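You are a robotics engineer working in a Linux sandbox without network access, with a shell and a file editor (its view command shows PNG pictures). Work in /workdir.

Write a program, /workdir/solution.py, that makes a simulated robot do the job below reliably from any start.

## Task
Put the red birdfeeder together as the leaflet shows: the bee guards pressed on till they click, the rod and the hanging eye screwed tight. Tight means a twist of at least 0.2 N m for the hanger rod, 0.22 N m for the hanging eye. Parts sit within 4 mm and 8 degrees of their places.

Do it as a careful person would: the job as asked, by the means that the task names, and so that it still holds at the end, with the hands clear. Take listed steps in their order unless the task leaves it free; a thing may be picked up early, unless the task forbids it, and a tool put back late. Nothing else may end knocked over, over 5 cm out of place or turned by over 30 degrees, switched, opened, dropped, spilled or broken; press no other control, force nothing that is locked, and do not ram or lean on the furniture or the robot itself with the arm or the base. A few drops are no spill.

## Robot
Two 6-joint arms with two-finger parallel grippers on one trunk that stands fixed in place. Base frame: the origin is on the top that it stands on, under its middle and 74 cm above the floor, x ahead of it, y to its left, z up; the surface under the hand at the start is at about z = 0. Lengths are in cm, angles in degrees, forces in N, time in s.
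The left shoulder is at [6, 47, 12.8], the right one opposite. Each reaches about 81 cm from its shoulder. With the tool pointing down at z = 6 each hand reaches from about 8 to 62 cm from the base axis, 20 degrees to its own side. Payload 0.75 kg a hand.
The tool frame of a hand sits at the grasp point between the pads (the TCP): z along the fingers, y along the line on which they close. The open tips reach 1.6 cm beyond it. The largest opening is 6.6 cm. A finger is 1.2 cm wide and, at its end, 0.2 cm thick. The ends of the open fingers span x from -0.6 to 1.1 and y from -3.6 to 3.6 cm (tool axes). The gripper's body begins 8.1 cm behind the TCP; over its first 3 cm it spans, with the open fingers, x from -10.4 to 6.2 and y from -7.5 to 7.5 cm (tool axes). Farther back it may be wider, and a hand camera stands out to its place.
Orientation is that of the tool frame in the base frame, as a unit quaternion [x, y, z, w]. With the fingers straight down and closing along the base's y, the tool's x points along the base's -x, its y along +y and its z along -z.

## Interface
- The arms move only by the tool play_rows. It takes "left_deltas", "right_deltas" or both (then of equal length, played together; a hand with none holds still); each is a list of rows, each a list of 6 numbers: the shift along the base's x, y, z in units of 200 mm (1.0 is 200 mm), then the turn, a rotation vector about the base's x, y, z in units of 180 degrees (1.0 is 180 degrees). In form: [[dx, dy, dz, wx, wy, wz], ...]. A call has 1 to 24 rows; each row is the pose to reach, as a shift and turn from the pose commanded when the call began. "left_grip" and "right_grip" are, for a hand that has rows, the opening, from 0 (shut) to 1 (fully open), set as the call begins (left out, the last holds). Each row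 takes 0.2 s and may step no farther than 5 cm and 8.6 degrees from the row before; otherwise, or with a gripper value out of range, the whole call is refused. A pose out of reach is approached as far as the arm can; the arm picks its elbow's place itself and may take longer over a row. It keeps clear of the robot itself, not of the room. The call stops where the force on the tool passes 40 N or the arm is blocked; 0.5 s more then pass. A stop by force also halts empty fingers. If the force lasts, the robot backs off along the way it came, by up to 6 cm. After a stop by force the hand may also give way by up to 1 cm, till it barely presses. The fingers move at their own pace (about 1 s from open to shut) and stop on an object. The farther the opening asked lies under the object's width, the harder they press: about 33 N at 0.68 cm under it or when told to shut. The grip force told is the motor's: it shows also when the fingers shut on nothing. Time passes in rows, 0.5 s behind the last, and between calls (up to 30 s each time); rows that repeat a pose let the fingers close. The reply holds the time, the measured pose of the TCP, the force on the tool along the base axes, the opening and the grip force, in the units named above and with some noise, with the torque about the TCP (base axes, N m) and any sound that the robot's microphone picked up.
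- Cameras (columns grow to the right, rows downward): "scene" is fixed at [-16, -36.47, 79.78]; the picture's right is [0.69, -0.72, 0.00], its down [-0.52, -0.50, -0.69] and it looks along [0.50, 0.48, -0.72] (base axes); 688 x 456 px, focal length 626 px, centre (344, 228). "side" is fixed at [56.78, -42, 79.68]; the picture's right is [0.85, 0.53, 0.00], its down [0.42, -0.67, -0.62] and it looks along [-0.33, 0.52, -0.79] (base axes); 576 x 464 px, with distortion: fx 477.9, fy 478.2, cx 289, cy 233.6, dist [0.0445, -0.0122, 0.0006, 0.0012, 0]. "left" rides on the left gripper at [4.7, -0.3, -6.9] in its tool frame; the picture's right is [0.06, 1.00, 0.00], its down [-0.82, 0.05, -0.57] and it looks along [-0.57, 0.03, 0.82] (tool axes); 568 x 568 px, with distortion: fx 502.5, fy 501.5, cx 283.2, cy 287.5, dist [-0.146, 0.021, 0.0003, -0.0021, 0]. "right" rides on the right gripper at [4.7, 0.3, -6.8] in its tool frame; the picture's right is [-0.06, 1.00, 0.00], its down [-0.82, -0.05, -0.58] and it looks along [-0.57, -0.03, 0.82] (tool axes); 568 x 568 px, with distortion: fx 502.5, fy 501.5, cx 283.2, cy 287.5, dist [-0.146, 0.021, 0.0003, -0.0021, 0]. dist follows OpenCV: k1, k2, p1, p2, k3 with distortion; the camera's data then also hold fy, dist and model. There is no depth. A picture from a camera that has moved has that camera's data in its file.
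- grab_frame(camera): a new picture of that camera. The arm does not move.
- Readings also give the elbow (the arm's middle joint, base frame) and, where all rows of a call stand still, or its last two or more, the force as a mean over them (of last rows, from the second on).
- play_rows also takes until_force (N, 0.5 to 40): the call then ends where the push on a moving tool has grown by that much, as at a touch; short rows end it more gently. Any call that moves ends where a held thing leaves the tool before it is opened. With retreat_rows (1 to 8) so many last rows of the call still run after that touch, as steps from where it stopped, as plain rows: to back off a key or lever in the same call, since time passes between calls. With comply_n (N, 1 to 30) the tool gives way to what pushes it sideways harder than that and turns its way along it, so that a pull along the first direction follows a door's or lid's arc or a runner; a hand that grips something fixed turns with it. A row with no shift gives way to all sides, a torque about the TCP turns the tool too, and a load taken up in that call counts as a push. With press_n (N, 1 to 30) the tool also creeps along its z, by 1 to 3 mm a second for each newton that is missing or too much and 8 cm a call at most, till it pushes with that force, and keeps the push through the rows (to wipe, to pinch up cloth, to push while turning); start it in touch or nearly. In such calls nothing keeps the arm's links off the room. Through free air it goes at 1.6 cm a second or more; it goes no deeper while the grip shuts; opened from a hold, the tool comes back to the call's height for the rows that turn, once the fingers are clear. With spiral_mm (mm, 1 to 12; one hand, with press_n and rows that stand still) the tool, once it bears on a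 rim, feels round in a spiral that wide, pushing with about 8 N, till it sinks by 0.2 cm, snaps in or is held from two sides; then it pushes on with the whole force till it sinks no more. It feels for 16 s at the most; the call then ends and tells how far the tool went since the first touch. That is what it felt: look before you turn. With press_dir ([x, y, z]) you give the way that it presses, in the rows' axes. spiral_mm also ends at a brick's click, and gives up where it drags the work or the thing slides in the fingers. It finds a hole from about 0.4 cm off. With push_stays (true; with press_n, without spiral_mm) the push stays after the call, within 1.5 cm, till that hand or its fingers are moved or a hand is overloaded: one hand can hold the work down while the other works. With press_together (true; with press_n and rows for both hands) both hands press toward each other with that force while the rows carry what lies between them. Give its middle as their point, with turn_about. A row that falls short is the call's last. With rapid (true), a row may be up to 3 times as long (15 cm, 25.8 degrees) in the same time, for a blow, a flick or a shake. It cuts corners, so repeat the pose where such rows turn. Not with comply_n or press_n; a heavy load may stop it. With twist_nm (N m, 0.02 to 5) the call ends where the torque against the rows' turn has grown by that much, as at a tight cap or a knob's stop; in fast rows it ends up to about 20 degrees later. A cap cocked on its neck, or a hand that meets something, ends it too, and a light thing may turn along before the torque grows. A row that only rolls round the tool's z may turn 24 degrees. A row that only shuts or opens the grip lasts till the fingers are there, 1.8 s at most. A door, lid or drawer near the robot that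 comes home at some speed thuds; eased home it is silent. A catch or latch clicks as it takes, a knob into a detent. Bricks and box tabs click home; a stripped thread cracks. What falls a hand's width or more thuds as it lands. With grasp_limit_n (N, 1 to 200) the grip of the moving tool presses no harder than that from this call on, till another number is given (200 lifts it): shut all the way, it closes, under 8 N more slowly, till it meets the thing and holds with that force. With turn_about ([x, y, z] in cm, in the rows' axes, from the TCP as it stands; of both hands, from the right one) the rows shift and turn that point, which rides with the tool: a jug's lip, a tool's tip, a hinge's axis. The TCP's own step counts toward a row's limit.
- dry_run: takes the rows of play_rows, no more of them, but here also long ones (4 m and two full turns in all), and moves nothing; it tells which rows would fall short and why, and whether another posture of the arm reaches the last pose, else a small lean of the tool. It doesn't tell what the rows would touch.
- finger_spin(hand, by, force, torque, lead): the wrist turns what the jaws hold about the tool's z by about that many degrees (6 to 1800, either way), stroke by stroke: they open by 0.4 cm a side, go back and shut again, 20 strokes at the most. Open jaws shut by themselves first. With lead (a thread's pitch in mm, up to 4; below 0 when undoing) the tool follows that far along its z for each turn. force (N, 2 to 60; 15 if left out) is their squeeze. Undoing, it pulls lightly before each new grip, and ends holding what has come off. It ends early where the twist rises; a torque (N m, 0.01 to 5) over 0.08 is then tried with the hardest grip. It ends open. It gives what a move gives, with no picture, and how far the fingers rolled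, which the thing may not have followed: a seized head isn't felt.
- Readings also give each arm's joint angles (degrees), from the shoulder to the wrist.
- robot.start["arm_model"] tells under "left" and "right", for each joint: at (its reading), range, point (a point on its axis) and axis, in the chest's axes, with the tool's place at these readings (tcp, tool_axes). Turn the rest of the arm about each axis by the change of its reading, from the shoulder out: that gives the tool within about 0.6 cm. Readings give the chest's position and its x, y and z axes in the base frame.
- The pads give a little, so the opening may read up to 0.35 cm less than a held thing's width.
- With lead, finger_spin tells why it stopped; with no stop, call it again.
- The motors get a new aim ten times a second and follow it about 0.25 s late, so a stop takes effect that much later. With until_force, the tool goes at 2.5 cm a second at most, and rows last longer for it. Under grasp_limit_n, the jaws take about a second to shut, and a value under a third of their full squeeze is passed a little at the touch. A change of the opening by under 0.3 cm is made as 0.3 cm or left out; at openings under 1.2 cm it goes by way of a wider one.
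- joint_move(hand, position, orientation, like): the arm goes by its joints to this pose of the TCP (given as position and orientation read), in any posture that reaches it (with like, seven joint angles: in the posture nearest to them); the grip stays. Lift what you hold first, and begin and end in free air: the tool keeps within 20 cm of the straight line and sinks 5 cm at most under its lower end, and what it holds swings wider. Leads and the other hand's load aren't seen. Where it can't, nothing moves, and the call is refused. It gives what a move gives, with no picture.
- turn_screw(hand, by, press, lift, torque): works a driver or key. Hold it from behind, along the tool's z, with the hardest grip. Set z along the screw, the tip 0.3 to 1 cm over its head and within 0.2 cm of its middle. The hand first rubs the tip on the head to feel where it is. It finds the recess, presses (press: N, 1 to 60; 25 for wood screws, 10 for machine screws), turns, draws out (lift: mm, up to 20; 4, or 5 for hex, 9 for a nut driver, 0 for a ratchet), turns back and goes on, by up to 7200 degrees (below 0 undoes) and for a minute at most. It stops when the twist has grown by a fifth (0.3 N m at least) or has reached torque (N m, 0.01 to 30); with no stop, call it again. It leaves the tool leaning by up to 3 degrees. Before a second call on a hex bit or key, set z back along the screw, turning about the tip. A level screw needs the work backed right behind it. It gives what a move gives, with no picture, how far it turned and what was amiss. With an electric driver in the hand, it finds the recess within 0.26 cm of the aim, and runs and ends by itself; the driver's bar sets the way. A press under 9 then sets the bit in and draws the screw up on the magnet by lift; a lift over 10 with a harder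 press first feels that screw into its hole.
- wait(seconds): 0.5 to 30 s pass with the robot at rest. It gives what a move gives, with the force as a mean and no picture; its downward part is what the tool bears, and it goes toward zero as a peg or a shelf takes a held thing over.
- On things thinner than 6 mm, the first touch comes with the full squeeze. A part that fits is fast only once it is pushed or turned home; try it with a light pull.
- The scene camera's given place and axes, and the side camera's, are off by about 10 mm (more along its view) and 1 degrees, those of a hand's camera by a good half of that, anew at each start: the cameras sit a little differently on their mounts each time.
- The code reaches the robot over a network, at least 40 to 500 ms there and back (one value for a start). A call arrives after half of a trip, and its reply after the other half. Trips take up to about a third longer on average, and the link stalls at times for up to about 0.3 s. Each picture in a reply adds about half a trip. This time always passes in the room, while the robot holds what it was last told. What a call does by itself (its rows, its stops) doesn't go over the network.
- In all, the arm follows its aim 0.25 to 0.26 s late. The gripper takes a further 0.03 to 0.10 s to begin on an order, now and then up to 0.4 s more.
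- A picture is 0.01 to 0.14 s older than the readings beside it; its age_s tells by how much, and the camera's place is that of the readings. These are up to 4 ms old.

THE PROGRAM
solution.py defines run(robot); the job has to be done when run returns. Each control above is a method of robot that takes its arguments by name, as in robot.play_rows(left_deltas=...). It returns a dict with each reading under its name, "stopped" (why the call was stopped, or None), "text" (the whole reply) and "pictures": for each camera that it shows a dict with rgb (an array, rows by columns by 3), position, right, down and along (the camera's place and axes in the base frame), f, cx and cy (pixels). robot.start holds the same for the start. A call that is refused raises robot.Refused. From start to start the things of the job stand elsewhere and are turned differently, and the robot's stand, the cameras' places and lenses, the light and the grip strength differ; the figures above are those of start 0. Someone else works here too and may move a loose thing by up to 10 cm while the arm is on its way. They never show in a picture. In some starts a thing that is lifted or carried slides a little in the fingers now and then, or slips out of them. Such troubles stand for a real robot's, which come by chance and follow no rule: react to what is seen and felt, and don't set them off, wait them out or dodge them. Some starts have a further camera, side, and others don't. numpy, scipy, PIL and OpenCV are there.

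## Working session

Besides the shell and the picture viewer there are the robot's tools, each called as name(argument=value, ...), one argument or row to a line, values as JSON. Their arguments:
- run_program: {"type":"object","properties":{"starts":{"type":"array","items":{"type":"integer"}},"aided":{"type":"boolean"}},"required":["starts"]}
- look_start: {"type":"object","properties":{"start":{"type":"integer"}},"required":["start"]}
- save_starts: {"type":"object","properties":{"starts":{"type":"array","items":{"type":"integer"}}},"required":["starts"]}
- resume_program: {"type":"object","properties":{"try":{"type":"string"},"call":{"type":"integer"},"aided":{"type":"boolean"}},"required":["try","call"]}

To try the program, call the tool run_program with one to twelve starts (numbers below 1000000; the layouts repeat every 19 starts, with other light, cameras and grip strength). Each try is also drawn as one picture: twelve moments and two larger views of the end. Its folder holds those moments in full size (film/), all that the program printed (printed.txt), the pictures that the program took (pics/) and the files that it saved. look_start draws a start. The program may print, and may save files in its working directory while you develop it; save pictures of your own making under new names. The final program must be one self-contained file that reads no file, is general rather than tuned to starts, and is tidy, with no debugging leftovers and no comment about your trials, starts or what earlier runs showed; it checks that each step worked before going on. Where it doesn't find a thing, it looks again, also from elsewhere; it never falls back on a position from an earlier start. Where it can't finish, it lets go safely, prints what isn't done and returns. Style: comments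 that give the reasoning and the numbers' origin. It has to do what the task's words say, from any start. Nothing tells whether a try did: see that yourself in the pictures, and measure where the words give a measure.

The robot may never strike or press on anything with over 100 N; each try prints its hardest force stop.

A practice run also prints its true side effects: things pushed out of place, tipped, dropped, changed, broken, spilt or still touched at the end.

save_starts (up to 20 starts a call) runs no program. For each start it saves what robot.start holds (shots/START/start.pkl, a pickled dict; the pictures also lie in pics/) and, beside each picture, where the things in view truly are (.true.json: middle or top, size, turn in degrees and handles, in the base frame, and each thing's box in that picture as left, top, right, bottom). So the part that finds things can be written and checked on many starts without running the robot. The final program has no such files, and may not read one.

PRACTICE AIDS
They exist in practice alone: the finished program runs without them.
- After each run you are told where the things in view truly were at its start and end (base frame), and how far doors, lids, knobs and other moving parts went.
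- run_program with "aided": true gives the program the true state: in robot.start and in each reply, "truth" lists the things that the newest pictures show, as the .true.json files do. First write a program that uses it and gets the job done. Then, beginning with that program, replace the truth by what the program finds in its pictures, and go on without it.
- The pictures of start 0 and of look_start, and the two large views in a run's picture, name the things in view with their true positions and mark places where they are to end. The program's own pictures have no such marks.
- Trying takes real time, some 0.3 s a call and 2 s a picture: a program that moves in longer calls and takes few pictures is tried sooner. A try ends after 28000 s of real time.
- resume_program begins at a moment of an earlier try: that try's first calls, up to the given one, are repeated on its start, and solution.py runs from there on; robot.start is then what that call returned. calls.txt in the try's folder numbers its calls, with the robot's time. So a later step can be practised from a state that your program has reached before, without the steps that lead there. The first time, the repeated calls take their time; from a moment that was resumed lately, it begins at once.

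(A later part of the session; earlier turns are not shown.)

```bash
cd /workdir; cat src/10_head* src/20_arm*
```

```text
from dataclasses import dataclass

import cv2
import numpy as np
from scipy.spatial.transform import Rotation

UP = np.array([0.0, 0.0, 1.0])


class Trouble(Exception):
    """A step that didn't work and that the caller may try again."""


def unit(v):
    return v / np.linalg.norm(v, axis=-1, keepdims=True)


def turn(vector):
    """Rotation matrix of a rotation vector in degrees."""
    return cv2.Rodrigues(np.radians(np.asarray(vector, float)))[0]


def turn_of(matrix):
    """Rotation vector in degrees of a rotation matrix."""
    return Rotation.from_matrix(matrix).as_rotvec(degrees=True)


def heading(degrees):
    return np.array([np.cos(np.radians(degrees)), np.sin(np.radians(degrees)), 0.0])


def bearing(v):
    return float(np.degrees(np.arctan2(v[1], v[0])))


def wrap(degrees, period=360.0):
    return (degrees + period / 2) % period - period / 2


def ramp(value, low, high):
    return np.clip((value - low) / (high - low), 0, 1)


def at_height(p, z):
    return np.array([p[0], p[1], z], float)


def apart(a, b):
    """Distance as seen from above."""
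    return float(np.hypot(a[0] - b[0], a[1] - b[1]))


def least(costs):
    """The index of the lowest cost."""
    return np.unravel_index(np.argmin(costs), np.shape(costs))


def tool_axes(yaw, lean=0.0):
    """Fingers down and the camera looking toward yaw; lean swings the tips that way."""
    return turn([0, 0, yaw]) @ turn([0, 180 - lean, 0])


# ------------------------------------------------------------------ the arms

MOVING = [0, 1, 3, 4, 5, 6]      # the third of the seven readings is no joint here
# Half the angle by which each joint trails its command through friction, in
# degrees, measured by moving to and fro in small steps.
SLACK = np.array([0.27, 0.52, 0.44, 0.12, 0.10, 0.20])
# N m for each degree that a joint is commanded beyond its place, measured by pressing on the table.
STIFFNESS = np.array([1.7, 4.5, 3.5, 1.0, 1.15, 1.0])
# The most that is asked between shoulder and wrist, in cm; the straight arm has 60.6.
STRETCH = 59.3
# What the readings don't know of an arm, and how large each error tends to be: the zero of the
# six joints and the tilt of its foot (degrees), the place of its foot (cm), and the place (cm)
# and turn (degrees) of the camera on its mount.
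LIKELY = np.array([1.5, 0.5, 0.5, 3, 1.5, 4] + [0.3] * 5 + [0.6] * 6)


def camera_of(picture):
    axes = np.c_[picture["right"], picture["down"], picture["along"]]
    return np.array(picture["position"], float), Rotation.from_matrix(axes).as_matrix()


class Arm:
    """One arm: its kinematics, the errors of its readings, and moves in true coordinates."""

    def __init__(self, robot, side):
        self.robot, self.side = robot, side
        model, start = robot.start["arm_model"][side], robot.start
        chest = np.array(start["chest position"])
        self.q0 = np.array(model["at"])[MOVING]
        self.limits = np.array(model["range"])[MOVING]
        self.points = np.array(model["point"])[MOVING] + chest
        self.axes = unit(np.array(model["axis"])[MOVING])
        self.tcp0 = np.array(model["tcp"]) + chest
        self.tool0 = Rotation.from_matrix(np.array(model["tool_axes"]).T).as_matrix()
        self.shoulder = self.points[1]
        self.clockwise = np.sign(self.axes[5] @ self.tool0[:, 2])       # the arms count in mirror image
        self.links = np.linalg.norm(np.diff(np.r_[self.points[[1, 2, 4]], [self.tcp0]], axis=0), axis=1)
        self.errors = np.zeros(len(LIKELY))
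        self.trail = np.zeros(6)        # where each joint's command lies within its slack
        self.sag = np.zeros(6)          # the share of each command that bears the arm's weight
        self.strain = np.zeros(6)       # and the share that makes the present push
        # The part in the hand, its foot in the tool frame, and tool axes with which it stands upright.
        self.load = self.held = self.upright = None
        self.take(start)
        self.command = self.q.copy()
        c, R = camera_of(start["pictures"][side])
        self.camera = (c - self.read_p) @ self.read_R, self.read_R.T @ R      # in the tool frame, as read

    def take(self, reply):
        """Keep the readings of a reply."""
        side = self.side
        self.read_p = np.array(reply[side + "_position"], float)
        self.read_R = Rotation.from_quat(reply[side + "_orientation"]).as_matrix()
        self.q = np.array(reply[side + "_joint angles"], float)[MOVING]
        self.width = reply[side + "_grip_width"]
        self.force = np.array(reply[side + "_ft_force"], float)
        self.torque = np.array(reply[side + "_ft_torque"], float)

    def chain(self, q):
        """Tool pose, and a point and the direction of each joint's axis, at angles q."""
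        R, t, points, axes = np.eye(3), np.zeros(3), [], []
        for point, axis, angle in zip(self.points, self.axes, q - self.q0):
            points.append(R @ point + t)
            axes.append(R @ axis)
            step = turn(axis * angle)
            t, R = t + R @ (point - step @ point), R @ step
        return R @ self.tcp0 + t, R @ self.tool0, np.array(points), np.array(axes)

    def jacobian(self, q):
        """Tool shift (cm) and turn (degrees) per degree of each joint."""
        p, _, points, axes = self.chain(q)
        return np.vstack([np.radians(np.cross(axes, p - points)).T, axes.T])

    def solve(self, p, R, q):
        """True joint angles near q for a pose, or None where there are none."""
        q = np.array(q, float)
        for _ in range(40):
            p1, R1 = self.chain(q)[:2]
            miss = np.r_[p - p1, turn_of(R @ R1.T)]
            if np.abs(miss).max() < 1e-3:
                return q
            J = self.jacobian(q)
            step = np.linalg.solve(J.T @ J + 1e-5 * np.eye(6), J.T @ miss)
            q += step * min(1.0, 25 / np.abs(step).max())
        return None

    def wrist(self, p, R):
        """From the shoulder to the wrist."""
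        return p - self.links[2] * R[..., 2] - self.shoulder

    def awkward(self, p, R):
        """How hard the arm finds these poses, from 0 to about 1; infinite near a joint's limit."""
        wrist, along = self.wrist(p, R), R[..., 2]
        far, across = np.linalg.norm(wrist, axis=-1), unit(np.cross(UP, wrist))
        dip = np.arccos(np.minimum(far / self.links[:2].sum(), 1))[..., None]
        forearm = np.cos(dip) * unit(wrist) + np.sin(dip) * np.cross(across, unit(wrist))
        hinge = np.cross(forearm, along)
        bend = np.degrees(np.arccos(np.clip((forearm * along).sum(-1), -1, 1)))
        twist = np.degrees(np.arctan2((along * across).sum(-1), (hinge * across).sum(-1)))
        roll = np.degrees(np.arctan2((hinge * R[..., 0]).sum(-1), (hinge * R[..., 1]).sum(-1)))
        fine = (far > 16) & (far < STRETCH) & (bend > 25) & (bend < 118) & (abs(twist) < 110) & (abs(roll) < 155)
        return np.where(fine, (roll / 155) ** 2 + 0.5 * ramp(far, STRETCH - 5, STRETCH), np.inf)

    def within_reach(self, p, R):
        """The pose's place, drawn in toward the shoulder as far as the arm's length asks."""
        wrist = self.wrist(p, R)
        most = np.sqrt((STRETCH + 0.5) ** 2 - wrist[2] ** 2)
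        return p - at_height(wrist, 0) * max(1 - most / np.hypot(*wrist[:2]), 0)

    def corrected(self, joints, p, R, errors):
        """Where a pose that was read with the joints' axes at joints lies under these errors."""
        for point, axis, angle in zip(joints[0][::-1], joints[1][::-1], errors[5::-1]):
            step = turn(axis * angle)
            p, R = point + step @ (p - point), step @ R
        tilt = turn([errors[6], errors[7], 0])
        return self.shoulder + errors[8:11] + tilt @ (p - self.shoulder), tilt @ R

    def pose(self):
        return self.corrected(self.chain(self.q)[2:], self.read_p, self.read_R, self.errors)

    def reckon(self):
        """Make sure of the commanded pose. Rows are relative to it, and a stop moves it untold."""
        p0, R0 = self.chain(self.q)[:2]
        p1, R1 = self.chain(self.command)[:2]
        turned = Rotation.from_matrix(R1 @ R0.T @ self.read_R)
        try:
            self.take(self.robot.joint_move(
                hand=self.side, position=(self.read_p + p1 - p0).tolist(),
                orientation=turned.as_quat().tolist(), like=np.insert(self.q, 2, 0).tolist()))
        except self.robot.Refused:
            pass

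    def play(self, commands, opening=None, **options):
        """Command these joint angles in turn, in as few rows as the rows' limits allow."""
        if opening is not None:
            options[self.side + "_grip"] = float(np.clip(opening / 6.6, 0, 1))
        way = [self.command]
        for q in commands:
            (p0, R0), (p1, R1) = self.chain(way[-1])[:2], self.chain(q)[:2]
            if np.allclose(q[:5], way[-1][:5]):
                size = abs(q[5] - way[-1][5]) / 23.5
            else:
                size = max(np.linalg.norm(p1 - p0) / 4.7, np.linalg.norm(turn_of(R1 @ R0.T)) / 8.3)
            way += list(np.linspace(way[-1], q, int(size) + 2)[1:])
        for first in range(0, len(way) - 1, 24):
            part, lag = np.array(way[first:first + 25]), self.command - self.q
            (p0, R0), *poses = [self.chain(q)[:2] for q in part]
            rows = [np.r_[(p - p0) / 20, turn_of(R @ R0.T) / 180].tolist() for p, R in poses]
            reply = self.robot.play_rows(**{self.side + "_deltas": rows}, **options)
            self.take(reply)
            self.command = part[-1]
            if reply["stopped"]:
                # The command stays on the way, as far along as the tool got.
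                fine = np.concatenate([np.linspace(a, b, 30) for a, b in zip(part, part[1:])])
                self.command = fine[np.linalg.norm(fine - self.q - lag, axis=1).argmin()]
                break
        return reply

    def go(self, goals, opening=None, **options):
        """Take the joints through these readings, adding the slack wherever one turns back."""
        q, trail, commands = self.q, self.trail, []
        self.sag = self.command - self.strain - self.q - trail * SLACK
        for goal in goals:
            trail = np.clip(trail + (goal - q) / 0.04, -1, 1)
            commands.append(goal + self.sag + trail * SLACK)
            q = goal
        self.trail, self.strain = trail, np.zeros(6)
        return self.play(commands, opening, **options)

    def roll(self, p, R):
        """The tool's yaw against the arm's own direction, which is what the last joint has to give."""
        return wrap(bearing(-R[:, 0]) - bearing(p - self.shoulder))

    def line(self, start, goal, step=4.2):
        """Poses on the straight line to goal, turning the way round that the wrist allows."""
        (p0, R0), (p1, R1) = start, goal
        roll = self.roll(p1, R1) - self.roll(p0, R0)
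        spin = (wrap(roll) if abs(roll) > 345 else roll) + wrap(bearing(p1 - self.shoulder) - bearing(p0 - self.shoulder))
        swing = turn_of(turn([0, 0, -spin]) @ R1 @ R0.T)
        n = int(max(np.linalg.norm(p1 - p0) / step, np.hypot(spin, np.linalg.norm(swing)) / 7.5)) + 1
        return [(p0 + (p1 - p0) * s, turn([0, 0, spin * s]) @ turn(swing * s) @ R0)
                for s in np.arange(1, n + 1) / n]

    def follow(self, path, opening=None, **options):
        """Take the true tool through a list of poses."""
        q = here = self.solve(*self.pose(), self.q + self.errors[:6])
        goals = []
        for p, R in path:
            q = self.solve(p, R, q)
            if q is None or (q - self.errors[:6] < self.limits[:, 0]).any() or (q - self.errors[:6] > self.limits[:, 1]).any():
                raise Trouble("a pose is out of reach")
            goals.append(self.q + q - here)
        return self.go(goals, opening, **options)

    def move(self, p, R=None, step=4.2, opening=None, **options):
        here = self.pose()
        goal = np.asarray(p, float), here[1] if R is None else R
        return self.follow(self.line(here, goal, step), opening, **options)

    def spot(self, point):
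        p, R = self.pose()
        return p + R @ point

    def arc(self, spot):
        """The way a point of the tool goes for each cm that the shoulder lets it sink."""
        _, _, points, axes = self.chain(self.q + self.errors[:6])
        way = np.cross(axes[1], spot - points[1])
        return -way / way[2]

    def aim(self, target, point=(0, 0, 0), within=0.04, tries=5):
        """Set a point of the tool where sinking will bring it to target; gives the miss that is left.

        Only the wrist moves: its joints stick least, and 3 mm at the tips are under a degree for them.
        """
        for attempt in range(tries + 1):
            spot = self.spot(point)
            miss = (target - spot - self.arc((spot + target) / 2) * (spot[2] - target[2]))[:2]
            if np.linalg.norm(miss) < within or attempt == tries:
                return float(np.linalg.norm(miss))
            _, _, points, axes = self.chain(self.q + self.errors[:6])
            lever = np.radians(np.cross(axes[3:5], spot - points[3:5]))[:, :2].T
            change = np.zeros(6)
            change[3:5] = np.clip(np.linalg.solve(lever, miss), -2, 2)
            change[np.abs(change) < 0.06] = 0
            self.go([self.q + change])

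    def sink(self, point, z):
        """Lower a point of the tool to z; gives how far above z it ends.

        Only the shoulder moves: one sliding joint gives a clean arc, three give a zigzag.
        """
        depth, change = self.spot(point)[2] - z, np.zeros(6)
        change[1] = -depth / self.jacobian(self.q)[2, 1]
        n = int(abs(depth) / 0.5) + 1
        self.go([self.q + change * k / n for k in range(1, n + 1)])
        return self.spot(point)[2] - z

    def approach(self, target, point, R, within, opening=None):
        """Bring a point of the tool 0.5 cm over target, so that it sinks onto it with the axes R."""
        q = self.solve(target - R @ point, R, self.q + self.errors[:6])
        if q is None:
            raise Trouble("a pose is out of reach")
        q[1] += 1.1 / self.jacobian(q)[2, 1]        # a move lands up to 0.5 cm low
        self.move(*self.chain(q)[:2], step=2.0, opening=opening)
        self.sink(point, target[2] + 0.5)
        return self.aim(target, point, within)

    def push(self, force, rows=3, **options):
        """Bear with this force on what the tool rests on, by commanding the soft joints beyond it.

        At rest on something, friction fades from the joints, so their slack is let out too.
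        """
        strain = np.degrees(self.jacobian(self.q)[:3]).T @ force / 100 / STIFFNESS
        goal = self.command + strain - self.strain - self.trail * SLACK
        self.strain, self.trail = strain, np.zeros(6)
        return self.play(list(np.linspace(self.command, goal, rows + 1)[1:]) + [goal] * 2, **options)

    def bear(self, force):
        """Push, and make good once or twice what the reading shows to be missing along the push."""
        asked = np.array(force, float)
        for _ in range(3):
            reply = self.push(asked)
            missing = (force + self.force) @ unit(asked)
            if reply["stopped"] or abs(missing) < 2.5:
                break
            asked += missing * unit(asked)
        return reply

    def ease(self):
        """Stop pushing, where the tool has got to."""
        self.strain, self.trail = np.zeros(6), np.zeros(6)
        self.play(np.linspace(self.command, self.q + self.sag, 3)[1:])

    def spin(self, degrees, step=23.0, **options):
        """Turn the last joint alone, clockwise; any push stays."""
        goal = self.command.copy()
        goal[5] += degrees * self.clockwise
        return self.play(np.linspace(self.command, goal, int(abs(degrees) / step) + 2)[1:], **options)

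    def spin_left(self):
        """How far the last joint can still turn clockwise, short of its limit of 175 degrees."""
        return 165 - self.q[5] * self.clockwise

    def grip(self, opening, **options):
        return self.play([self.command], opening, **options)

    def look(self):
        return Shot(self, self.robot.grab_frame(camera=self.side)["pictures"][self.side])
```

```bash
cd /workdir; cat src/30_shot* src/40_find* src/50_cal*
```

```text
# --------------------------------------------------------------- the pictures

class Shot:
    """A picture from a hand's camera, placed with the arm's present calibration."""

    def __init__(self, arm, picture):
        self.arm = arm
        self.focal = np.array([picture["f"], picture.get("fy", picture["f"])])
        self.middle = np.array([picture["cx"], picture["cy"]], float)
        self.dist = np.array(picture.get("dist", np.zeros(5)), float)
        self.read_c, self.read_R = camera_of(picture)
        # An arm creeps a little after its move, so the picture holds the freshest reading of the tool.
        arm.read_R = self.read_R @ arm.camera[1].T
        arm.read_p = self.read_c - arm.read_R @ arm.camera[0]
        self.read_tool = arm.read_p, arm.read_R
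        self.joints = arm.chain(arm.q)[2:]
        # The table is grey and fills most of the view: dividing by its colour takes out
        # the camera's brightness and cast, and leaves the table at about 1.
        rgb = picture["rgb"].astype(np.float32)
        some = rgb[::4, ::4].reshape(-1, 3)
        grey = some[(some.min(1) > 0.7 * some.max(1)) & (some.max(1) > 80)]
        self.rgb = rgb / (np.median(grey, 0) if len(grey) > 200 else np.float32(150))
        self.tints = {}
        self.place()

    def tint(self, colour):
        if colour not in self.tints:
            self.tints[colour] = tint(self.rgb, colour)
        return self.tints[colour]

    def posed(self, errors):
        """The camera's place and axes under the given errors of its arm."""
        return self.arm.corrected(self.joints, self.read_c + self.read_R @ errors[11:14],
                                  self.read_R @ turn(errors[14:]), errors)

    def place(self):
        self.c, self.R = self.posed(self.arm.errors)
        self.tool = self.arm.corrected(self.joints, *self.read_tool, self.arm.errors)

    def project(self, points):
        """Pixels of points of the base frame; far outside the picture where there are none."""
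        X = (np.asarray(points, float) - self.c) @ self.R
        depth = np.maximum(X[..., 2], 0.1)
        x, y = X[..., 0] / depth, X[..., 1] / depth
        k1, k2, p1, p2, k3 = self.dist
        r = np.minimum(x * x + y * y, 1.3)      # beyond this the lens formula folds back
        gain = 1 + r * (k1 + r * (k2 + r * k3))
        bent = np.stack([x * gain + 2 * p1 * x * y + p2 * (r + 2 * x * x),
                         y * gain + p1 * (r + 2 * y * y) + 2 * p2 * x * y], -1)
        return np.where((r < 1.3)[..., None], bent * self.focal + self.middle, -999.0)

    def rays(self, pixels):
        """Lines of sight in the camera's own axes, with a depth of 1."""
        K = np.array([[self.focal[0], 0, self.middle[0]], [0, self.focal[1], self.middle[1]], [0, 0, 1]])
        flat = cv2.undistortPointsIter(np.array(pixels, float).reshape(-1, 1, 2), K, self.dist,
                                       None, None, (3, 30, 1e-9)).reshape(-1, 2)
        return np.c_[flat, np.ones(len(flat))]

    def on_level(self, pixels, z):
        sight = self.rays(pixels) @ self.R.T
        return self.c + sight * (z - self.c[2]) / np.minimum(sight[:, 2:], -0.05)

    def read(self, pixels, image=None):
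        pixels = np.asarray(pixels, np.float32)
        return cv2.remap(self.rgb if image is None else image, pixels[..., 0], pixels[..., 1],
                         cv2.INTER_LINEAR, borderMode=cv2.BORDER_CONSTANT, borderValue=0)

    def from_above(self, low, high, z, step, image=None):
        """The level z as a map: rows run along x and columns along y."""
        x, y = np.meshgrid(np.arange(low[0], high[0], step), np.arange(low[1], high[1], step), indexing="ij")
        return self.read(self.project(np.stack([x, y, np.full_like(x, z)], -1)), image)


# ------------------------------------------------------------- finding things

def circle(r, z, n=32):
    angles = np.arange(n) * 2 * np.pi / n
    return np.c_[r * np.cos(angles), r * np.sin(angles), np.full(n, z)]


def drum(r, low, high):
    return np.r_[circle(r, low), circle(r, high)]


def hoop(r, thickness, n=24):
    """A level ring of round wire about the origin, in convex pieces."""
    cuts = [np.array([(r + x) * spoke + y * UP for x, y, _ in circle(thickness / 2, 0, 8)])
            for spoke in circle(1, 0, n)]
    return [np.r_[cuts[k - 1], cuts[k]] for k in range(n)]


def tint(rgb, name):
    """How much each pixel looks like the named colour, from 0 to 1."""
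    r, g, b = rgb[..., 0], rgb[..., 1], rgb[..., 2]
    if name == "red":
        return ramp((r - np.maximum(g, b)) / (r + 0.1), 0.15, 0.5)
    if name == "yellow":        # guards and brass
        return ramp((g - b) / (g + 0.1), 0.12, 0.45) * ramp(r / (g + 0.01), 0.8, 0.95) * ramp(g / (r + 0.01), 0.35, 0.5)
    if name == "green":
        return ramp((g - np.maximum(r, b)) / (g + 0.1), 0.05, 0.3)
    if name == "white":
        return ramp(rgb.min(-1), 0.5, 0.75) * ramp(rgb.min(-1) / (rgb.max(-1) + 0.01), 0.6, 0.75)
    if name == "black":
        return ramp(rgb.max(-1), 0.9, 0.45) * ramp(np.ptp(rgb, axis=-1) / (rgb.max(-1) + 0.1), 0.45, 0.25)
    return 1 - (r + g) / 2      # "dim", and not clipped, so that a hole's edge stays where it is


def islands(image):
    """An image without the patches that run out of it, as the black fingers and arms do."""
    labels = cv2.connectedComponents((image > 0.5).astype(np.uint8))[1]
    edge = np.r_[labels[0], labels[-1], labels[:, 0], labels[:, -1]]
    return image * ~np.isin(labels, np.r_[0, edge])


def summit(three):
    """Where the parabola through three neighbours peaks."""
    return float(np.clip((three[2] - three[0]) / max(4 * three[1] - 2 * three[0] - 2 * three[2], 1e-9), -1, 1))


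def match(shot, image, shape, place, reach, band=0.15):
    """Slide the outline of a shape (convex pieces about place) over an image, by reach at most.

    Gives the place where the image steps most across the outline, and that step. Only a
    narrow band along the outline counts, so a finger that hides a piece of it does no harm.
    """
    shape = [piece for piece in shape if shot.project(place + piece).min() > -900]
    if not shape:
        return place, 0.0
    points, cuts = np.concatenate(shape), np.cumsum([len(piece) for piece in shape])[:-1]
    middle = points.mean(0)
    for _ in range(2):
        corners = shot.project(place + points)
        if corners.min() < -900:
            return place, 0.0
        scale = shot.focal[0] / ((place + middle - shot.c) @ shot.R[:, 2])
        blur, play = max(band * scale, 1.3), int(reach * scale) + 2
        low = np.floor(corners.min(0) - 2.5 * blur)
        size = (np.ceil(corners.max(0) + 2.5 * blur) - low + 1).astype(int)
        fine = np.zeros(size[::-1] * 3, np.uint8)
        for piece in np.split(np.rint(((corners - low) * 3 + 1) * 16).astype(np.int32), cuts):
            cv2.fillConvexPoly(fine, cv2.convexHull(piece), 255, cv2.LINE_8, 4)
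        mask = cv2.resize(fine, tuple(size), interpolation=cv2.INTER_AREA).astype(np.float32) / 255
        kernel = cv2.GaussianBlur(mask, (0, 0), blur / 3) - cv2.GaussianBlur(mask, (0, 0), blur)
        window = cv2.getRectSubPix(image, tuple(size + 2 * play), tuple(low + (size - 1) / 2))
        steps = cv2.matchTemplate(window, kernel / (kernel * mask).sum(), cv2.TM_CCORR)
        row, column = np.array(np.unravel_index(steps[1:-1, 1:-1].argmax(), (2 * play - 1,) * 2)) + 1
        shift = np.array([column + summit(steps[row, column - 1:column + 2]),
                          row + summit(steps[row - 1:row + 2, column])]) - play
        place = shot.on_level(shot.project(place + middle) + shift, place[2] + middle[2])[0] - middle
        reach = min(reach, band)
    return place, float(steps[row, column])


# The stretch of table that the two arms can work on, and the cell size of maps of it.
LOW, HIGH, CELL = np.array([-4.0, -56.0]), np.array([68.0, 64.0]), 0.25


@dataclass(eq=False)
class Kind:
    """A kind of part. Heights count from its foot."""
    name: str
    colour: str
    probe: tuple            # points that have its colour, and the share of them that has to show it
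    body: tuple = None      # its outline in convex pieces, and the least step of colour across that
    hole: tuple = None      # its bore's radius and height, and the radius of the plain rim
    mark: tuple = None      # what gives it away from afar: a colour, inner and outer radius, height
    radius: float = 0.0
    height: float = 0.0
    grip: tuple = (0, 0)    # where it is gripped: how far along its yaw, and how high
    pad: tuple = (0.3, 0, 1.2)      # the point of the tool that goes there: the pads' middle, near the tips
    width: float = 0.0      # the opening that is then read
    round: bool = True

    @property
    def opening(self):
        return min(self.width + 2.2, 6.6)

    def shows(self, shot, place, yaw=0.0):
        points, share = self.probe
        pixels = shot.project(place + points @ turn([0, 0, yaw]).T)
        return shot.read(pixels[None], shot.tint(self.colour)).mean() / share

    def find(self, shot):
        """All parts of this kind that a picture shows on the table."""
        colour, inner, outer, z = self.mark
        n = int((outer + 0.7) / CELL)
        far = np.hypot(*np.mgrid[-n:n + 1, -n:n + 1]) * CELL
        mark = (far >= inner) & (far <= outer)
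        around = ~mark & (far >= inner - 0.7) & (far <= outer + 0.7)
        image, enough = (islands(shot.tint(colour)), 0.25) if colour == "black" else (shot.tint(colour), 0.15)
        votes = cv2.filter2D(shot.from_above(LOW, HIGH, z, CELL, image), -1, mark / mark.sum() - around / around.sum())
        peaks = np.argwhere((votes > enough) & (votes >= cv2.dilate(votes, np.ones((2 * n + 1,) * 2))))
        parts = []
        for guess in np.c_[LOW + peaks * CELL, np.zeros(len(peaks))]:
            # Seen flatter than 35 degrees, things hide their own holes and lie too far off to measure.
            if apart(guess, shot.c) < 1.43 * shot.c[2] and self.shows(shot, guess) > 0.6:
                part = self.measure(shot, guess, 0.7 if self.round else 2.0)
                if part and all(apart(part.place, other.place) > 1 for other in parts):
                    parts.append(part)
        return parts

    def outline(self, shot, place, reach, yaw):
        """Fit the outline; where the part isn't round, in finer and finer turns about yaw."""
        sweeps = [[0]] if self.round else [range(0, 360, 20)] * (yaw is None) + [(-14, -7, 0, 7, 14), (-3, 0, 3)]
        yaw = yaw or 0.0
        for sweep in sweeps:
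            fits = [(*match(shot, shot.tint(self.colour), [piece @ turn([0, 0, yaw + by]).T for piece in self.body[0]],
                            place, reach), yaw + by) for by in sweep]
            place, step, yaw = max(fits, key=lambda fit: fit[1])
            reach = 0.4
        return place, step, yaw

    def measure(self, shot, guess, reach, yaw=None, held=False):
        """The part whose foot lies within about reach of guess, or None.

        The fingers hide much of a held part's outline and shade it, and its hole shows
        whatever lies below, so less is asked of it.
        """
        place, fit, strict = np.array(guess, float), 1.0, 0.4 if held else 1.0
        if self.body and not (held and self.hole):
            place, fit, yaw = self.outline(shot, place, reach, yaw)
            DBG.append((self.name, 'body', fit))
            if fit < strict * self.body[1]:
                return None
            reach = 0.25
        if self.hole:
            r, z, rim = self.hole
            if held:
                own = np.median(shot.read(shot.project(place + circle(rim, z))[None])[0], 0)
                unlike = ramp(np.abs(shot.rgb - own).max(-1) / own.max(), 0.05, 0.25)
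                place, step = match(shot, unlike, [circle(r, z)], place, reach, band=0.06)
                DBG.append((self.name, 'held', step))
                return Part(self, place) if step > 0.3 else None
            place, step = match(shot, shot.tint("dim"), [circle(r, z)], place, reach, band=min(0.12, r * 0.6))
            light = 1 - shot.read(shot.project(place + circle(rim, z))[None], shot.tint("dim"))
            DBG.append((self.name, 'hole', step / max(np.median(light), 0.01), light.min() / max(np.median(light), 0.01)))
            if step < 0.33 * np.median(light) or light.min() < 0.7 * np.median(light):
                return None
        DBG.append((self.name, 'probe', self.shows(shot, place, yaw or 0.0)))
        return Part(self, place, yaw or 0.0, fit) if self.shows(shot, place, yaw or 0.0) > strict else None

DBG = []

@dataclass(eq=False)
class Part:
    kind: Kind
    place: np.ndarray       # the middle of its foot
    yaw: float = 0.0
    fit: float = 1.0        # the step of colour across its outline
    sightings: int = 1      # none where it has gone missing


# The parts' sizes were measured in close-ups of the hand cameras.
DISH = Kind("dish", "red", (circle(9.55, 1.8), 0.3), body=([piece + 1.8 * UP for piece in hoop(9.55, 0.7)], 0.25),
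            mark=("red", 9.25, 9.85, 1.8), radius=10.0, height=6.9, grip=(0, 3.8), width=1.15)
COVER = Kind("cover", "red", (np.r_[circle(2.5, 1.2), circle(4, 1.2)], 0.5), hole=(0.66, 2.9, 1.1),
             mark=("dim", 0, 0.66, 2.9), radius=7.45, height=2.9, grip=(0, 2.1), width=2.9)
FLOWER = Kind("flower", "white", (circle(0.9, 0.95), 0.9), hole=(0.44, 0.85, 0.75),
              mark=("dim", 0, 0.44, 0.85), radius=1.75, height=1.3, grip=(0, 0.8), width=3.25)
GUARD = Kind("bee guard", "yellow", (circle(0.4, 1.73), 0.6), hole=(0.18, 1.73, 0.38),
             body=([np.r_[drum(0.73, 0, 1.4), circle(0.5, 1.73)]], 0.6),
             mark=("yellow", 0, 0.8, 0.9), radius=0.75, height=1.73, grip=(0, 1.2), width=1.35)
# The rod is gripped by its knurled base, with its top 0.4 cm short of the palm: its collar slips.
# What is screwed has to lie on the wrist's axis.
ROD = Kind("rod", "yellow", (np.r_[circle(1, 2.2, 8), circle(0.6, 7, 8)], 0.6),
           body=([drum(1.3, 0, 2.2), drum(0.4, 2.2, 6.6), drum(0.9, 6.6, 7.0), drum(0.3, 7.0, 11.0)], 0.3),
           mark=("yellow", 0, 1.4, 1.1), radius=1.35, height=11.0, grip=(0, 2.1), pad=(0, 0, 1.2), width=2.55)
MOAT = Kind("moat", "green", (circle(2.1, 2.4), 0.6), hole=(0.36, 2.6, 0.58),
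            body=([np.r_[circle(2.2, 0), circle(2.45, 2.4)]], 0.3),
            mark=("green", 0, 2.5, 1.3), radius=2.5, height=2.6, grip=(0, 1.8), width=4.85)
# The eye is a barrel with a ring on top. Its yaw is the way that the ring spans, or points as it lies.
EYE_BODY = [drum(1.28, 0, 1.9)] + [piece @ turn([90, 0, 0]) + 3.4 * UP for piece in hoop(1.37, 0.6, 16)]
EYE = Kind("eye", "black", (circle(0.8, 1.9), 0.55), body=(EYE_BODY, 0.3), mark=("black", 0, 1.4, 1.0),
           radius=1.7, height=5.1, grip=(0, 0.9), pad=(0, 0, 1.2), width=2.45, round=False)
LYING_EYE = Kind("eye", "black", (circle(0.7, 1.25) - [0.8, 0, 0], 0.4),
                 body=([(piece - 2.55 * UP)[:, [2, 0, 1]] + 1.25 * UP for piece in EYE_BODY], 0.35),
                 mark=("black", 0, 1.6, 1.25), radius=2.7, height=2.6, grip=(0.85, 1.25), pad=(0.2, 0, 0.7),
                 width=3.2, round=False)

# What the parts go onto, each with its foot at its top, where the part first meets it.
POST = Kind("post", "yellow", (circle(0.1, -0.3), 0.3), body=([drum(0.6, -4.5, -1.5), drum(0.3, -1.5, 0)], 0.3))
STUD = Kind("stud", "yellow", (circle(0.1, -0.3), 0.3), body=([circle(0.6, -1.5), drum(0.3, -1.5, 0)], 0.3))
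PEG = Kind("peg", "red", (circle(0.3, 0), 1e-3), hole=(0.16, 0.0, 0.27))
ROD_TOP = Kind("rod's top", "yellow", (circle(0.1, -0.5), 0.3), body=([drum(0.9, -4.4, -4), drum(0.3, -4, 0)], 0.3))
ROD_TIP = Kind("rod's tip", "yellow", (circle(0.1, -0.5), 0.3), body=([drum(0.3, -1.2, 0)], 0.3))
# ------------------------------------------------------------ self-calibration

# The inner corners of the open fingertips on the camera's side, in the tool frame.
CORNERS = np.array([[0.82, -3.33, 1.6], [0.82, 3.33, 1.6]])


def fingertips(shots):
    """Lines of sight to the two corners. The fingers are what stays dark in the pictures of a hand."""
    light = np.sort([shot.rgb.mean(-1) for shot in shots], 0)[-2]
    dark = cv2.resize(light, None, fx=3, fy=3, interpolation=cv2.INTER_LINEAR) < 0.7
    labels = cv2.connectedComponents(dark.astype(np.uint8))[1]
    corners = []
    for inward, edge in ((1, labels[:, 15]), (-1, labels[:, -15])):
        rows, columns = np.nonzero(labels == np.bincount(edge[edge > 0], minlength=1).argmax())
        best = (inward * columns - rows).argmax()
        corners.append((np.array([columns[best], rows[best]]) - 1) / 3)
    return shots[0].rays(corners)


def settle(misfit, x, rounds=3):
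    """Least squares for unknowns of size about 1, in which pairs that fit badly lose their weight."""
    for _ in range(rounds):
        r = misfit(x).ravel()
        J = np.array([(misfit(x + 1e-3 * e).ravel() - r) / 1e-3 for e in np.eye(len(x))]).T
        step = np.zeros(len(x))
        for _ in range(10):
            weight = np.repeat(1 / (1 + ((r + J @ step).reshape(-1, 2) ** 2).sum(1) / 4), 2)
            step = -np.linalg.solve(J.T * weight @ J + np.eye(len(x)), J.T * weight @ r + x)
        x = x + step
    return x


def calibrate(arms, shots, gates):
    """Find the errors of both arms under which all pictures agree.

    A part's height is known, so each sighting gives a place. Sightings of one kind that lie
    within a gate of each other are taken for the same part, and the gate narrows step by step.
    The fingertips tie each camera to its tool. Gives, for each arm, how many of its sightings
    are borne out by another picture.
    """
    kinds = [DISH, COVER, FLOWER, GUARD, MOAT]
    levels = np.array([kind.hole[1] if kind.hole else kind.mark[3] for kind in kinds])
    found = [(i, k, *((part.place + levels[k] * UP - shot.c) @ shot.R))
             for i, shot in enumerate(shots) for k, kind in enumerate(kinds) for part in kind.find(shot)]
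    if not found:
        return np.zeros(len(arms), int)
    found = np.array(found)
    picture, kind, sight = found[:, 0].astype(int), found[:, 1].astype(int), found[:, 2:]
    owner = np.array([arms.index(shot.arm) for shot in shots])
    tips = [fingertips([shot for shot in shots if shot.arm is arm]) for arm in arms]
    # A pixel covers more of the table the farther off it is; the dish's thin ring is the least sure.
    doubt = (sight[:, 2] / 30) ** 1.5 * np.where(kind == 0, 2.5, 1)

    def places(x):
        errors = x.reshape(len(arms), -1) * LIKELY
        c, R = map(np.array, zip(*[shot.posed(errors[a]) for shot, a in zip(shots, owner)]))
        way = np.einsum("nij,nj->ni", R[picture], sight)
        return (c[picture] + way * ((levels[kind] - c[picture, 2]) / way[:, 2])[:, None])[:, :2]

    def gaps(x):
        at = places(x)
        same = (kind[:, None] == kind) & (picture[:, None] != picture)
        return np.where(same, np.linalg.norm(at[:, None] - at, axis=2), np.inf)

    def misfit(x):
        at = places(x)
        misses = [(at[a] - at[b]) / np.hypot(doubt[a], doubt[b])[:, None] / (gate / 7)]
        for arm, seen, errors in zip(arms, tips, x.reshape(len(arms), -1) * LIKELY):
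            corners = ((CORNERS - arm.camera[0]) @ arm.camera[1] - errors[11:14]) @ turn(errors[14:])
            misses.append((corners / corners[:, 2:] - seen)[:, :2] * 10 / (gate / 10))
        return np.concatenate(misses)

    x = np.concatenate([arm.errors / LIKELY for arm in arms])
    for gate in gates:
        a, b = np.nonzero(np.triu(gaps(x) < gate))
        x = settle(misfit, x, 2)
    for arm, errors in zip(arms, x.reshape(len(arms), -1) * LIKELY):
        arm.errors = errors
    for shot in shots:
        shot.place()
    return np.bincount(owner[picture[gaps(x).min(1) < 0.15]], minlength=len(arms))
```

```bash
cd /workdir; cat src/60_room* src/70_hands*
```

```text
# ------------------------------------------------------------ room for the hands

# The ways to hold the hand that are tried, by lean and yaw.
LEANS, YAWS = np.arange(-24, 25, 8), np.arange(0, 360, 15)
AXES = np.array([[tool_axes(yaw, lean) for yaw in YAWS] for lean in LEANS])
# The hand's underside as points of the tool frame, each with the radius that it stands for:
# the box that the robot's description gives for the body, the camera, and the wrist.
BODY = np.array([(x, y, -8.1, 2.0) for x in np.linspace(-8.4, 4.2, 5) for y in np.linspace(-5.5, 5.5, 5)]
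                + [(4.7, 0, -5.5, 2.5), (5, 0, -14, 4), (-5, 0, -14, 4), (4, 0, -21, 4), (-4, 0, -21, 4)])
MAST = 3.0      # the radius of the scene camera's mast, which rises at the origin and leans back


def hand(opening, load=None):
    fingers = [(0.25, side * (opening / 2 + out), z, r) for side in (-1, 1)
               for out, z, r in ((-0.3, 1.6, 0.8), (0.3, -1, 1.0), (0.9, -4.5, 1.7))]
    foot = [(0, 0, load.pad[2] + load.grip[1], load.radius)] if load else []
    return np.r_[BODY, fingers + foot]


def grasp(kind, R):
    """From where a part stands to the TCP that grips it. Leaning tips dip, so they are set higher."""
    return (kind.grip[1] + 0.4 * abs(R[..., 2, :1])) * UP - R @ kind.pad


def hover(kind, R):
    """From that grip back along the fingers, till the tips are well over the part."""
    return -R[..., 2] * max(5.0, kind.height + 2.8 - kind.grip[1] - kind.pad[2])


class Room:
    """What stands where, and which poses and ways that leaves to the hands."""

    def __init__(self, arms):
        self.parts = []             # the dish, and whatever is still loose
        self.top = DISH.height      # how tall the feeder has grown
        self.walls = [(x, 0, MAST, 80) for x in (0, -4, -8)] + [(*arm.shoulder[:2], 7, 16) for arm in arms]
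        self.feet = [(0, 0, 4.5, 4)] + [(*arm.shoulder[:2], 11, 2.5) for arm in arms]
        self.bare = np.zeros(np.rint((HIGH - LOW) / CELL).astype(int), np.uint8)        # table seen with nothing on it
        self.clutter = np.zeros(self.bare.shape, np.float32)        # how high other things may stand

    def chart(self, shots):
        """Mark where pictures show the bare table, and reckon with other things everywhere else.

        They are taken as 7 cm high. What runs on to the far edge is a leaflet, which leans
        back at 60 degrees and is 27 cm high.
        """
        def morph(image, how, size):
            return cv2.morphologyEx(image, how, np.ones((int(size / CELL) + 1,) * 2, np.uint8))

        for shot in shots:
            rgb = shot.from_above(LOW, HIGH, 0, CELL)
            light = rgb.mean(-1)
            grey = (np.ptp(rgb, axis=-1) < 0.12 * light) & (light > 0.65) & (light < 1.12)
            self.bare |= morph(cv2.medianBlur(grey.astype(np.uint8), 7), cv2.MORPH_OPEN, 2.5)
        for part in self.parts:
            row, column = self.cells(part.place)
            cv2.circle(self.bare, (int(column), int(row)), int((part.kind.radius + 1) / CELL), 1, -1)
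        taken = morph(1 - self.bare, cv2.MORPH_OPEN, 3)
        leaflet = np.minimum.accumulate(morph(taken, cv2.MORPH_CLOSE, 4)[::-1])[::-1]
        height = np.where(leaflet, np.minimum(1.73 * CELL * leaflet.cumsum(0), 27), 7 * taken)
        self.clutter = morph(height.astype(np.float32), cv2.MORPH_DILATE, 6)        # to 3 cm around

    def cells(self, points):
        cells = np.clip(np.rint((points[..., :2] - LOW) / CELL).astype(int), 0, np.array(self.bare.shape) - 1)
        return cells[..., 0], cells[..., 1]

    def things(self, without=()):
        """What stands on the table as upright cylinders: x, y, radius and height."""
        rows = list(self.feet)
        for part in self.parts:
            if part not in without:
                sizes = [(part.kind.radius, part.kind.height)]
                if part.kind is DISH:       # the perch ring, the cover with its guards, and the middle
                    sizes = [(DISH.radius, 2.7), (COVER.radius, 6.4), (MOAT.radius, self.top)]
                rows += [(*part.place[:2], r, h) for r, h in sizes]
        return rows

    def trespass(self, points):
        """How far the points of a hand dip into what may stand there."""
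        return np.maximum(self.clutter[self.cells(points)] - points[..., 2], 0).max(-1)

    def cost(self, arm, p, R, shape, without=()):
        """How unwelcome these poses are to a hand of this shape: about 1 is fine, infinite is impossible."""
        cost = arm.awkward(p, R)
        can = np.isfinite(cost)
        points = p[can][:, None] + shape[:, :3] @ np.broadcast_to(R, p.shape + (3,))[can].transpose(0, 2, 1)
        gap = np.full(len(points), np.inf)
        for x, y, r, h in self.things(without) + self.walls:
            side = np.hypot(points[..., 0] - x, points[..., 1] - y) - r - shape[:, 3]
            gap = np.minimum(gap, np.maximum(side, points[..., 2] - h).min(-1))
        cost[can] += np.where(gap > 0, 2 * ramp(gap, 1.5, 0) ** 2, np.inf) + 0.6 * self.trespass(points[:, :len(BODY)] - UP)
        return cost

    def holds(self, arm, kind, spots, without, axes=AXES):
        """The cost of gripping a part, or of letting it go, by spot, lean and yaw. The tall rod allows no lean."""
        p, shape = spots[:, None, None] + grasp(kind, axes), hand(kind.opening)
        cost = np.maximum(self.cost(arm, p, axes, shape, without), self.cost(arm, p + hover(kind, axes), axes, shape, without))
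        if axes is AXES:
            cost += np.where(abs(LEANS) <= (0 if kind is ROD else 24), abs(LEANS) / 20, np.inf)[:, None]
        return cost

    def grips(self, arm, part, axes=AXES):
        """The cost of gripping a part where it is, by lean and yaw."""
        fits = part.kind.round | (abs(wrap(YAWS - part.yaw, 180 if axes is AXES else 360)) <= 7.5)
        return np.where(fits, self.holds(arm, part.kind, part.place[None], [part], axes)[0], np.inf)

    def free(self, radius, without, gap=1.0, step=2.0):
        """Spots of the bare table where there is room for something of this radius."""
        spots = np.mgrid[LOW[0]:HIGH[0]:step, LOW[1]:HIGH[1]:step, :1].reshape(3, -1).T
        room = self.trespass(spots[:, None] + circle(radius, 0)) == 0
        for x, y, r, _ in self.things(without):
            room &= np.hypot(spots[:, 0] - x, spots[:, 1] - y) > r + radius + gap
        return spots[room]

    def way(self, arm, goal):
        """The straight line to a pose, bent round the mast and lifted over things just as far as needed.

        A load goes slower and low, so that it would not fall far.
        """
        def spread(need):       # a detour is complete one step early, and grows by 2.5 cm a step
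            steps = abs(np.arange(len(need))[:, None] - np.arange(len(need)))
            return np.maximum(need - 2.5 * np.maximum(steps - 1, 0), 0).max(1)

        shape, stride = hand(max(arm.width, 4.0)), 4.2
        if arm.load:
            shape, stride = np.r_[hand(arm.width, arm.load.kind), [(*arm.held, arm.load.kind.radius)]], 2.6
        p, R = map(np.array, zip(arm.pose(), *arm.line(arm.pose(), goal, stride)))
        points, radii = p[:, None] + shape[:, :3] @ R.transpose(0, 2, 1), shape[:, 3]
        across = (MAST + radii + 1.5) ** 2 - points[..., 1] ** 2
        ahead = spread(np.where(across > 0, np.sqrt(abs(across)) - points[..., 0], 0).max(1))
        points[..., 0] += ahead[:, None]
        need = self.trespass(points - UP)
        for x, y, r, h in self.things():
            near = np.hypot(points[..., 0] - x, points[..., 1] - y) < r + radii + 1.5
            need = np.maximum(need, np.where(near, h + 1.2 - points[..., 2], 0).max(1))
        p += np.c_[ahead, np.zeros(len(p)), spread(need)]
        return [(arm.within_reach(a, b), b) for a, b in zip(p, R)] + [goal]


# ------------------------------------------------------- looking and carrying

# The first look round, for either arm: bearing from its shoulder toward the other arm, distance and
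# height of the TCP, and the hand's roll and lean. The views overlap and differ in every joint, as
# the calibration needs, and stay above the tallest loose part. The first is also the arm's rest.
VIEWS = [(5, 30, 25, 0, -10), (22, 21, 24, 70, -10), (40, 45, 20, 100, 0), (35, 35, 24, 0, -14),
         (62, 46, 20, -70, 0), (64, 50, 19, -160, -18), (57, 34, 25, 0, -15), (78, 31, 22, 0, -5)]
MORE_VIEWS = [(28, 38, 22, -60, -10), (48, 26, 23, 50, -15), (50, 44, 21, 30, -20), (68, 38, 22, 110, -10)]
# Where to look for what is missing; one picture shows some 12 cm to all sides.
SPOTS = [np.array([x, y, 0.0]) for x in (10, 24, 38, 52) for y in range(-36, 55, 15) if x > 10 or abs(y) < 38]
# The lying eye is taken by its ring with the hand leaning one way, and stood up by leaning it the
# other way. The body stays 3 cm over the table in both; the eye rights itself by the last 5 degrees.
TILTED, RAISED = (np.array([[tool_axes(yaw, lean) for yaw in YAWS]]) for lean in (-32, 53))


def view(arm, way, far, z, roll, lean):
    inward = -np.sign(arm.shoulder[1])
    return at_height(arm.shoulder + far * heading(inward * way), z), tool_axes(inward * (way + roll), lean)


class Hands:
    """Both arms at the table: they find, pick up, carry and put down. One works while the other rests."""

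    def __init__(self, robot):
        self.arms = [Arm(robot, side) for side in ("left", "right")]
        self.room = Room(self.arms)
        self.busy = None
        self.kinds = [DISH, COVER, FLOWER, GUARD, ROD, MOAT, LYING_EYE]
        self.loose = {kind.name: 5 if kind in (FLOWER, GUARD) else 1 for kind in self.kinds}     # what should be there

    def travel(self, arm, p, R, opening=None):
        if self.busy not in (None, arm):
            self.rest(self.busy)
        self.busy = arm
        if arm.follow(self.room.way(arm, (p, R)), opening)["stopped"]:
            raise Trouble(f"the {arm.side} arm was stopped on its way")

    def rest(self, arm):
        self.travel(arm, *view(arm, *VIEWS[0]), 6.6)
        self.busy = None

    def nearest(self, spot):
        return min(self.arms, key=lambda arm: apart(arm.shoulder, spot))

    def known(self, kind):
        return [part for part in self.room.parts if part.kind.name == kind.name and part.sightings]

    def note(self, shot):
        """Take the parts that a picture shows into the room."""
        found = [part for kind in self.kinds if self.loose[kind.name] for part in kind.find(shot)]
        for part in found:
            # The eye fits both of its poses a little, and what sits on the feeder seems to lie behind it.
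            if any(other.kind.name == part.kind.name and other.fit > part.fit and not part.kind.round for other in found):
                continue
            seen_at = part.place + (shot.c - part.place) * 5 / shot.c[2]
            if part.kind is not DISH and any(apart(seen_at, dish.place) < COVER.radius for dish in self.known(DISH)):
                continue
            alike = [old for old in self.room.parts if old.kind.name == part.kind.name]
            same = [old for old in alike if apart(old.place, part.place) < 1.5] or [old for old in alike if not old.sightings]
            if same:
                part.sightings += same[0].sightings
                vars(same[0]).update(vars(part))
            else:
                self.room.parts.append(part)

    def survey(self):
        """Look the table over, calibrate the arms by what they saw, and find the parts."""
        shots = []
        for arm in self.arms:
            arm.reckon()
            self.rest(arm)
        for views in (VIEWS, MORE_VIEWS):
            for arm in self.arms:
                for numbers in views:
                    self.travel(arm, *view(arm, *numbers), 6.6)
                    shots.append(arm.look())
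            # The second round starts from the first one's result, and so pairs the sightings better.
            calibrate(self.arms, shots, (6, 4, 2.5, 1.5, 0.8))
            if calibrate(self.arms, shots, (0.8, 0.4, 0.2)).min() >= 12:
                break
        for shot in shots:
            self.note(shot)
        self.room.chart(shots)
        for kind in self.kinds:
            self.search(kind, SPOTS[2])

    def regard(self, arm, spot, distance):
        """A picture of a spot, from as steeply above as suits the arm, and clear of the fingers."""
        sight = AXES @ unit(np.array([-0.47, 0, 1]))
        p = spot - distance * sight - AXES @ arm.camera[0]
        roll = wrap(YAWS - bearing(spot - arm.shoulder)) - arm.roll(*arm.pose())
        cost = self.room.cost(arm, p, AXES, hand(6.6)) + 6 * (1 + sight[..., 2]) + abs(roll) / 200
        if not np.isfinite(cost.min()):
            raise Trouble("there is no room to look")
        self.travel(arm, p[least(cost)], AXES[least(cost)], 6.6)
        shot = arm.look()
        self.room.chart([shot])
        return shot

    def search(self, kind, near):
        """Look over the table, from near outward, till no part of this kind is missing."""
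        for spot in sorted([near, *SPOTS], key=lambda spot: apart(spot, near)):
            if len(self.known(kind)) >= self.loose[kind.name]:
                break
            arm = self.nearest(spot)
            if self.busy and apart(self.busy.shoulder, spot) < 58:
                arm = self.busy
            try:
                self.note(self.regard(arm, at_height(spot, 0), 28))
            except Trouble:
                continue
        self.room.parts = [part for part in self.room.parts if part.sightings or part.kind.name != kind.name]

    def candidates(self, kind):
        """The known parts of a kind, and of them those that two pictures agree on, if there are any."""
        if not self.known(kind):
            self.search(kind, SPOTS[2])
        parts = self.known(kind)
        if not parts:
            raise Trouble(f"no {kind.name} is to be seen")
        return [part for part in parts if part.sightings > 1] or parts

    def pick(self, arm, part, R):
        """Grip a part, measure how it sits in the hand, and lift it."""
        kind = part.kind
        self.travel(arm, part.place + grasp(kind, R) + hover(kind, R), R, 6.6)
        arm.reckon()
        shot = arm.look()
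        self.room.chart([shot])
        seen = kind.measure(shot, part.place, 1.2, part.yaw)
        if not seen:
            part.sightings = 0
            raise Trouble(f"the {kind.name} isn't where it was")
        part.place, part.yaw = seen.place, seen.yaw
        if not kind.round:
            R = turn([0, 0, wrap(part.yaw - bearing(-R[:, 0]), 180)]) @ R
        target = part.place + kind.grip[0] * heading(part.yaw) + grasp(kind, R) + R @ kind.pad
        arm.approach(target, kind.pad, R, 0.12, kind.opening)
        if arm.sink(kind.pad, target[2]) > 0.5:
            raise Trouble(f"the fingers don't get down to the {kind.name}")
        arm.grip(0)
        if abs(arm.width - kind.width) > 0.35:
            raise Trouble(f"the fingers didn't close on the {kind.name} as they should")
        # The part still stands on the table, so one picture tells where it is in the hand.
        seen = kind.measure(arm.look(), part.place, 0.5, part.yaw, held=True) or part
        p, now = arm.pose()
        arm.load, arm.held, arm.upright = part, (seen.place - p) @ now, R
        self.room.parts.remove(part)
        self.lift(arm, 2.0)

    def lift(self, arm, z):
        """Raise the foot of the held part straight up to z."""
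        p, R = arm.pose()
        reply = arm.move(arm.within_reach(p + (z - arm.spot(arm.held)[2]) * UP, R), step=1.0)
        if reply["stopped"] or arm.width < 0.8:
            raise Trouble(f"the {arm.load.kind.name} didn't come along")

    def release(self, arm):
        kind, (p, R) = arm.load.kind, arm.pose()
        arm.grip(min(arm.width + 2.2, 6.6))
        arm.load = None
        arm.move(p + hover(kind, R), R, step=2.0)

    def put(self, arm, spot, R):
        part = arm.load
        self.travel(arm, spot + 2 * UP - R @ arm.held, R)
        arm.approach(spot, arm.held, R, 0.5)
        # The soft arm turns 0.2 cm too far into 2 N, which stands the part squarely on the table.
        if arm.sink(arm.held, -0.2) > 1.2:
            raise Trouble(f"something is in the way under the {part.kind.name}")
        part.place = at_height(arm.spot(arm.held), 0)
        part.yaw += bearing(-R[:, 0]) - bearing(-arm.upright[:, 0])
        part.sightings = 2
        self.room.parts.append(part)
        self.release(arm)

    def put_aside(self, arm):
        """Put down what the hand holds, on the handiest free spot."""
        kind, axes = arm.load.kind, np.array([[turn([0, 0, by]) @ arm.upright for by in YAWS]])
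        spots = self.room.free(kind.radius, [])
        cost = self.room.holds(arm, kind, spots, [], axes)[:, 0]
        cost += 0.1 * np.linalg.norm(spots - arm.spot(arm.held), axis=1)[:, None]
        if not np.isfinite(cost).any():
            raise Trouble(f"there is no room to put the {kind.name} down")
        spot, yaw = least(cost)
        self.put(arm, spots[spot], axes[0, yaw])

    def carry(self, part, onward, most=np.inf, stand=False):
        """Move a part to the free spot from which it can best go on, if that costs less than most.

        onward gives the cost of going on from spots, by spot and by the part's yaw there.
        With stand, the lying eye is stood up on the way.
        """
        kind, before, after = (EYE, TILTED, RAISED) if stand else (part.kind, AXES, AXES)
        spots = self.room.free(kind.radius, [part], step=1.0 if kind is DISH else 2.0)
        later = onward(spots) + 0.03 * np.linalg.norm(spots - part.place, axis=1)[:, None]
        spots, later = spots[later.min(1) < most], later[later.min(1) < most]
        turned = np.rint((part.yaw + 90 * stand + YAWS - YAWS[:, None]) / 15).astype(int) % len(YAWS)
        plan = None
        for arm in self.arms:
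            grips = self.room.grips(arm, part, before)
            if len(spots) and grips.min() < most:
                # By spot, lean, the yaw to pick it up with and the yaw to put it down with.
                cost = (grips[..., None] + self.room.holds(arm, kind, spots, [part], after)[:, :, None]
                        + later[:, None, turned])
                if cost.min() < most:
                    most, plan = cost.min(), (arm, *least(cost))
        if not plan:
            return False
        arm, spot, lean, first, second = plan
        self.pick(arm, part, before[lean, first])
        if part.kind is LYING_EYE and EYE not in self.kinds:
            self.kinds.append(EYE)
        if stand:       # its foot is now the end of its barrel, and its ring spans from pad to pad
            arm.held = arm.held + (1.25 * UP - 2.55 * heading(part.yaw)) @ arm.upright
            arm.upright = tool_axes(part.yaw, 53)
            part.kind, part.yaw = EYE, part.yaw + 90
        self.put(arm, spots[spot], after[lean, second])
        return True
```

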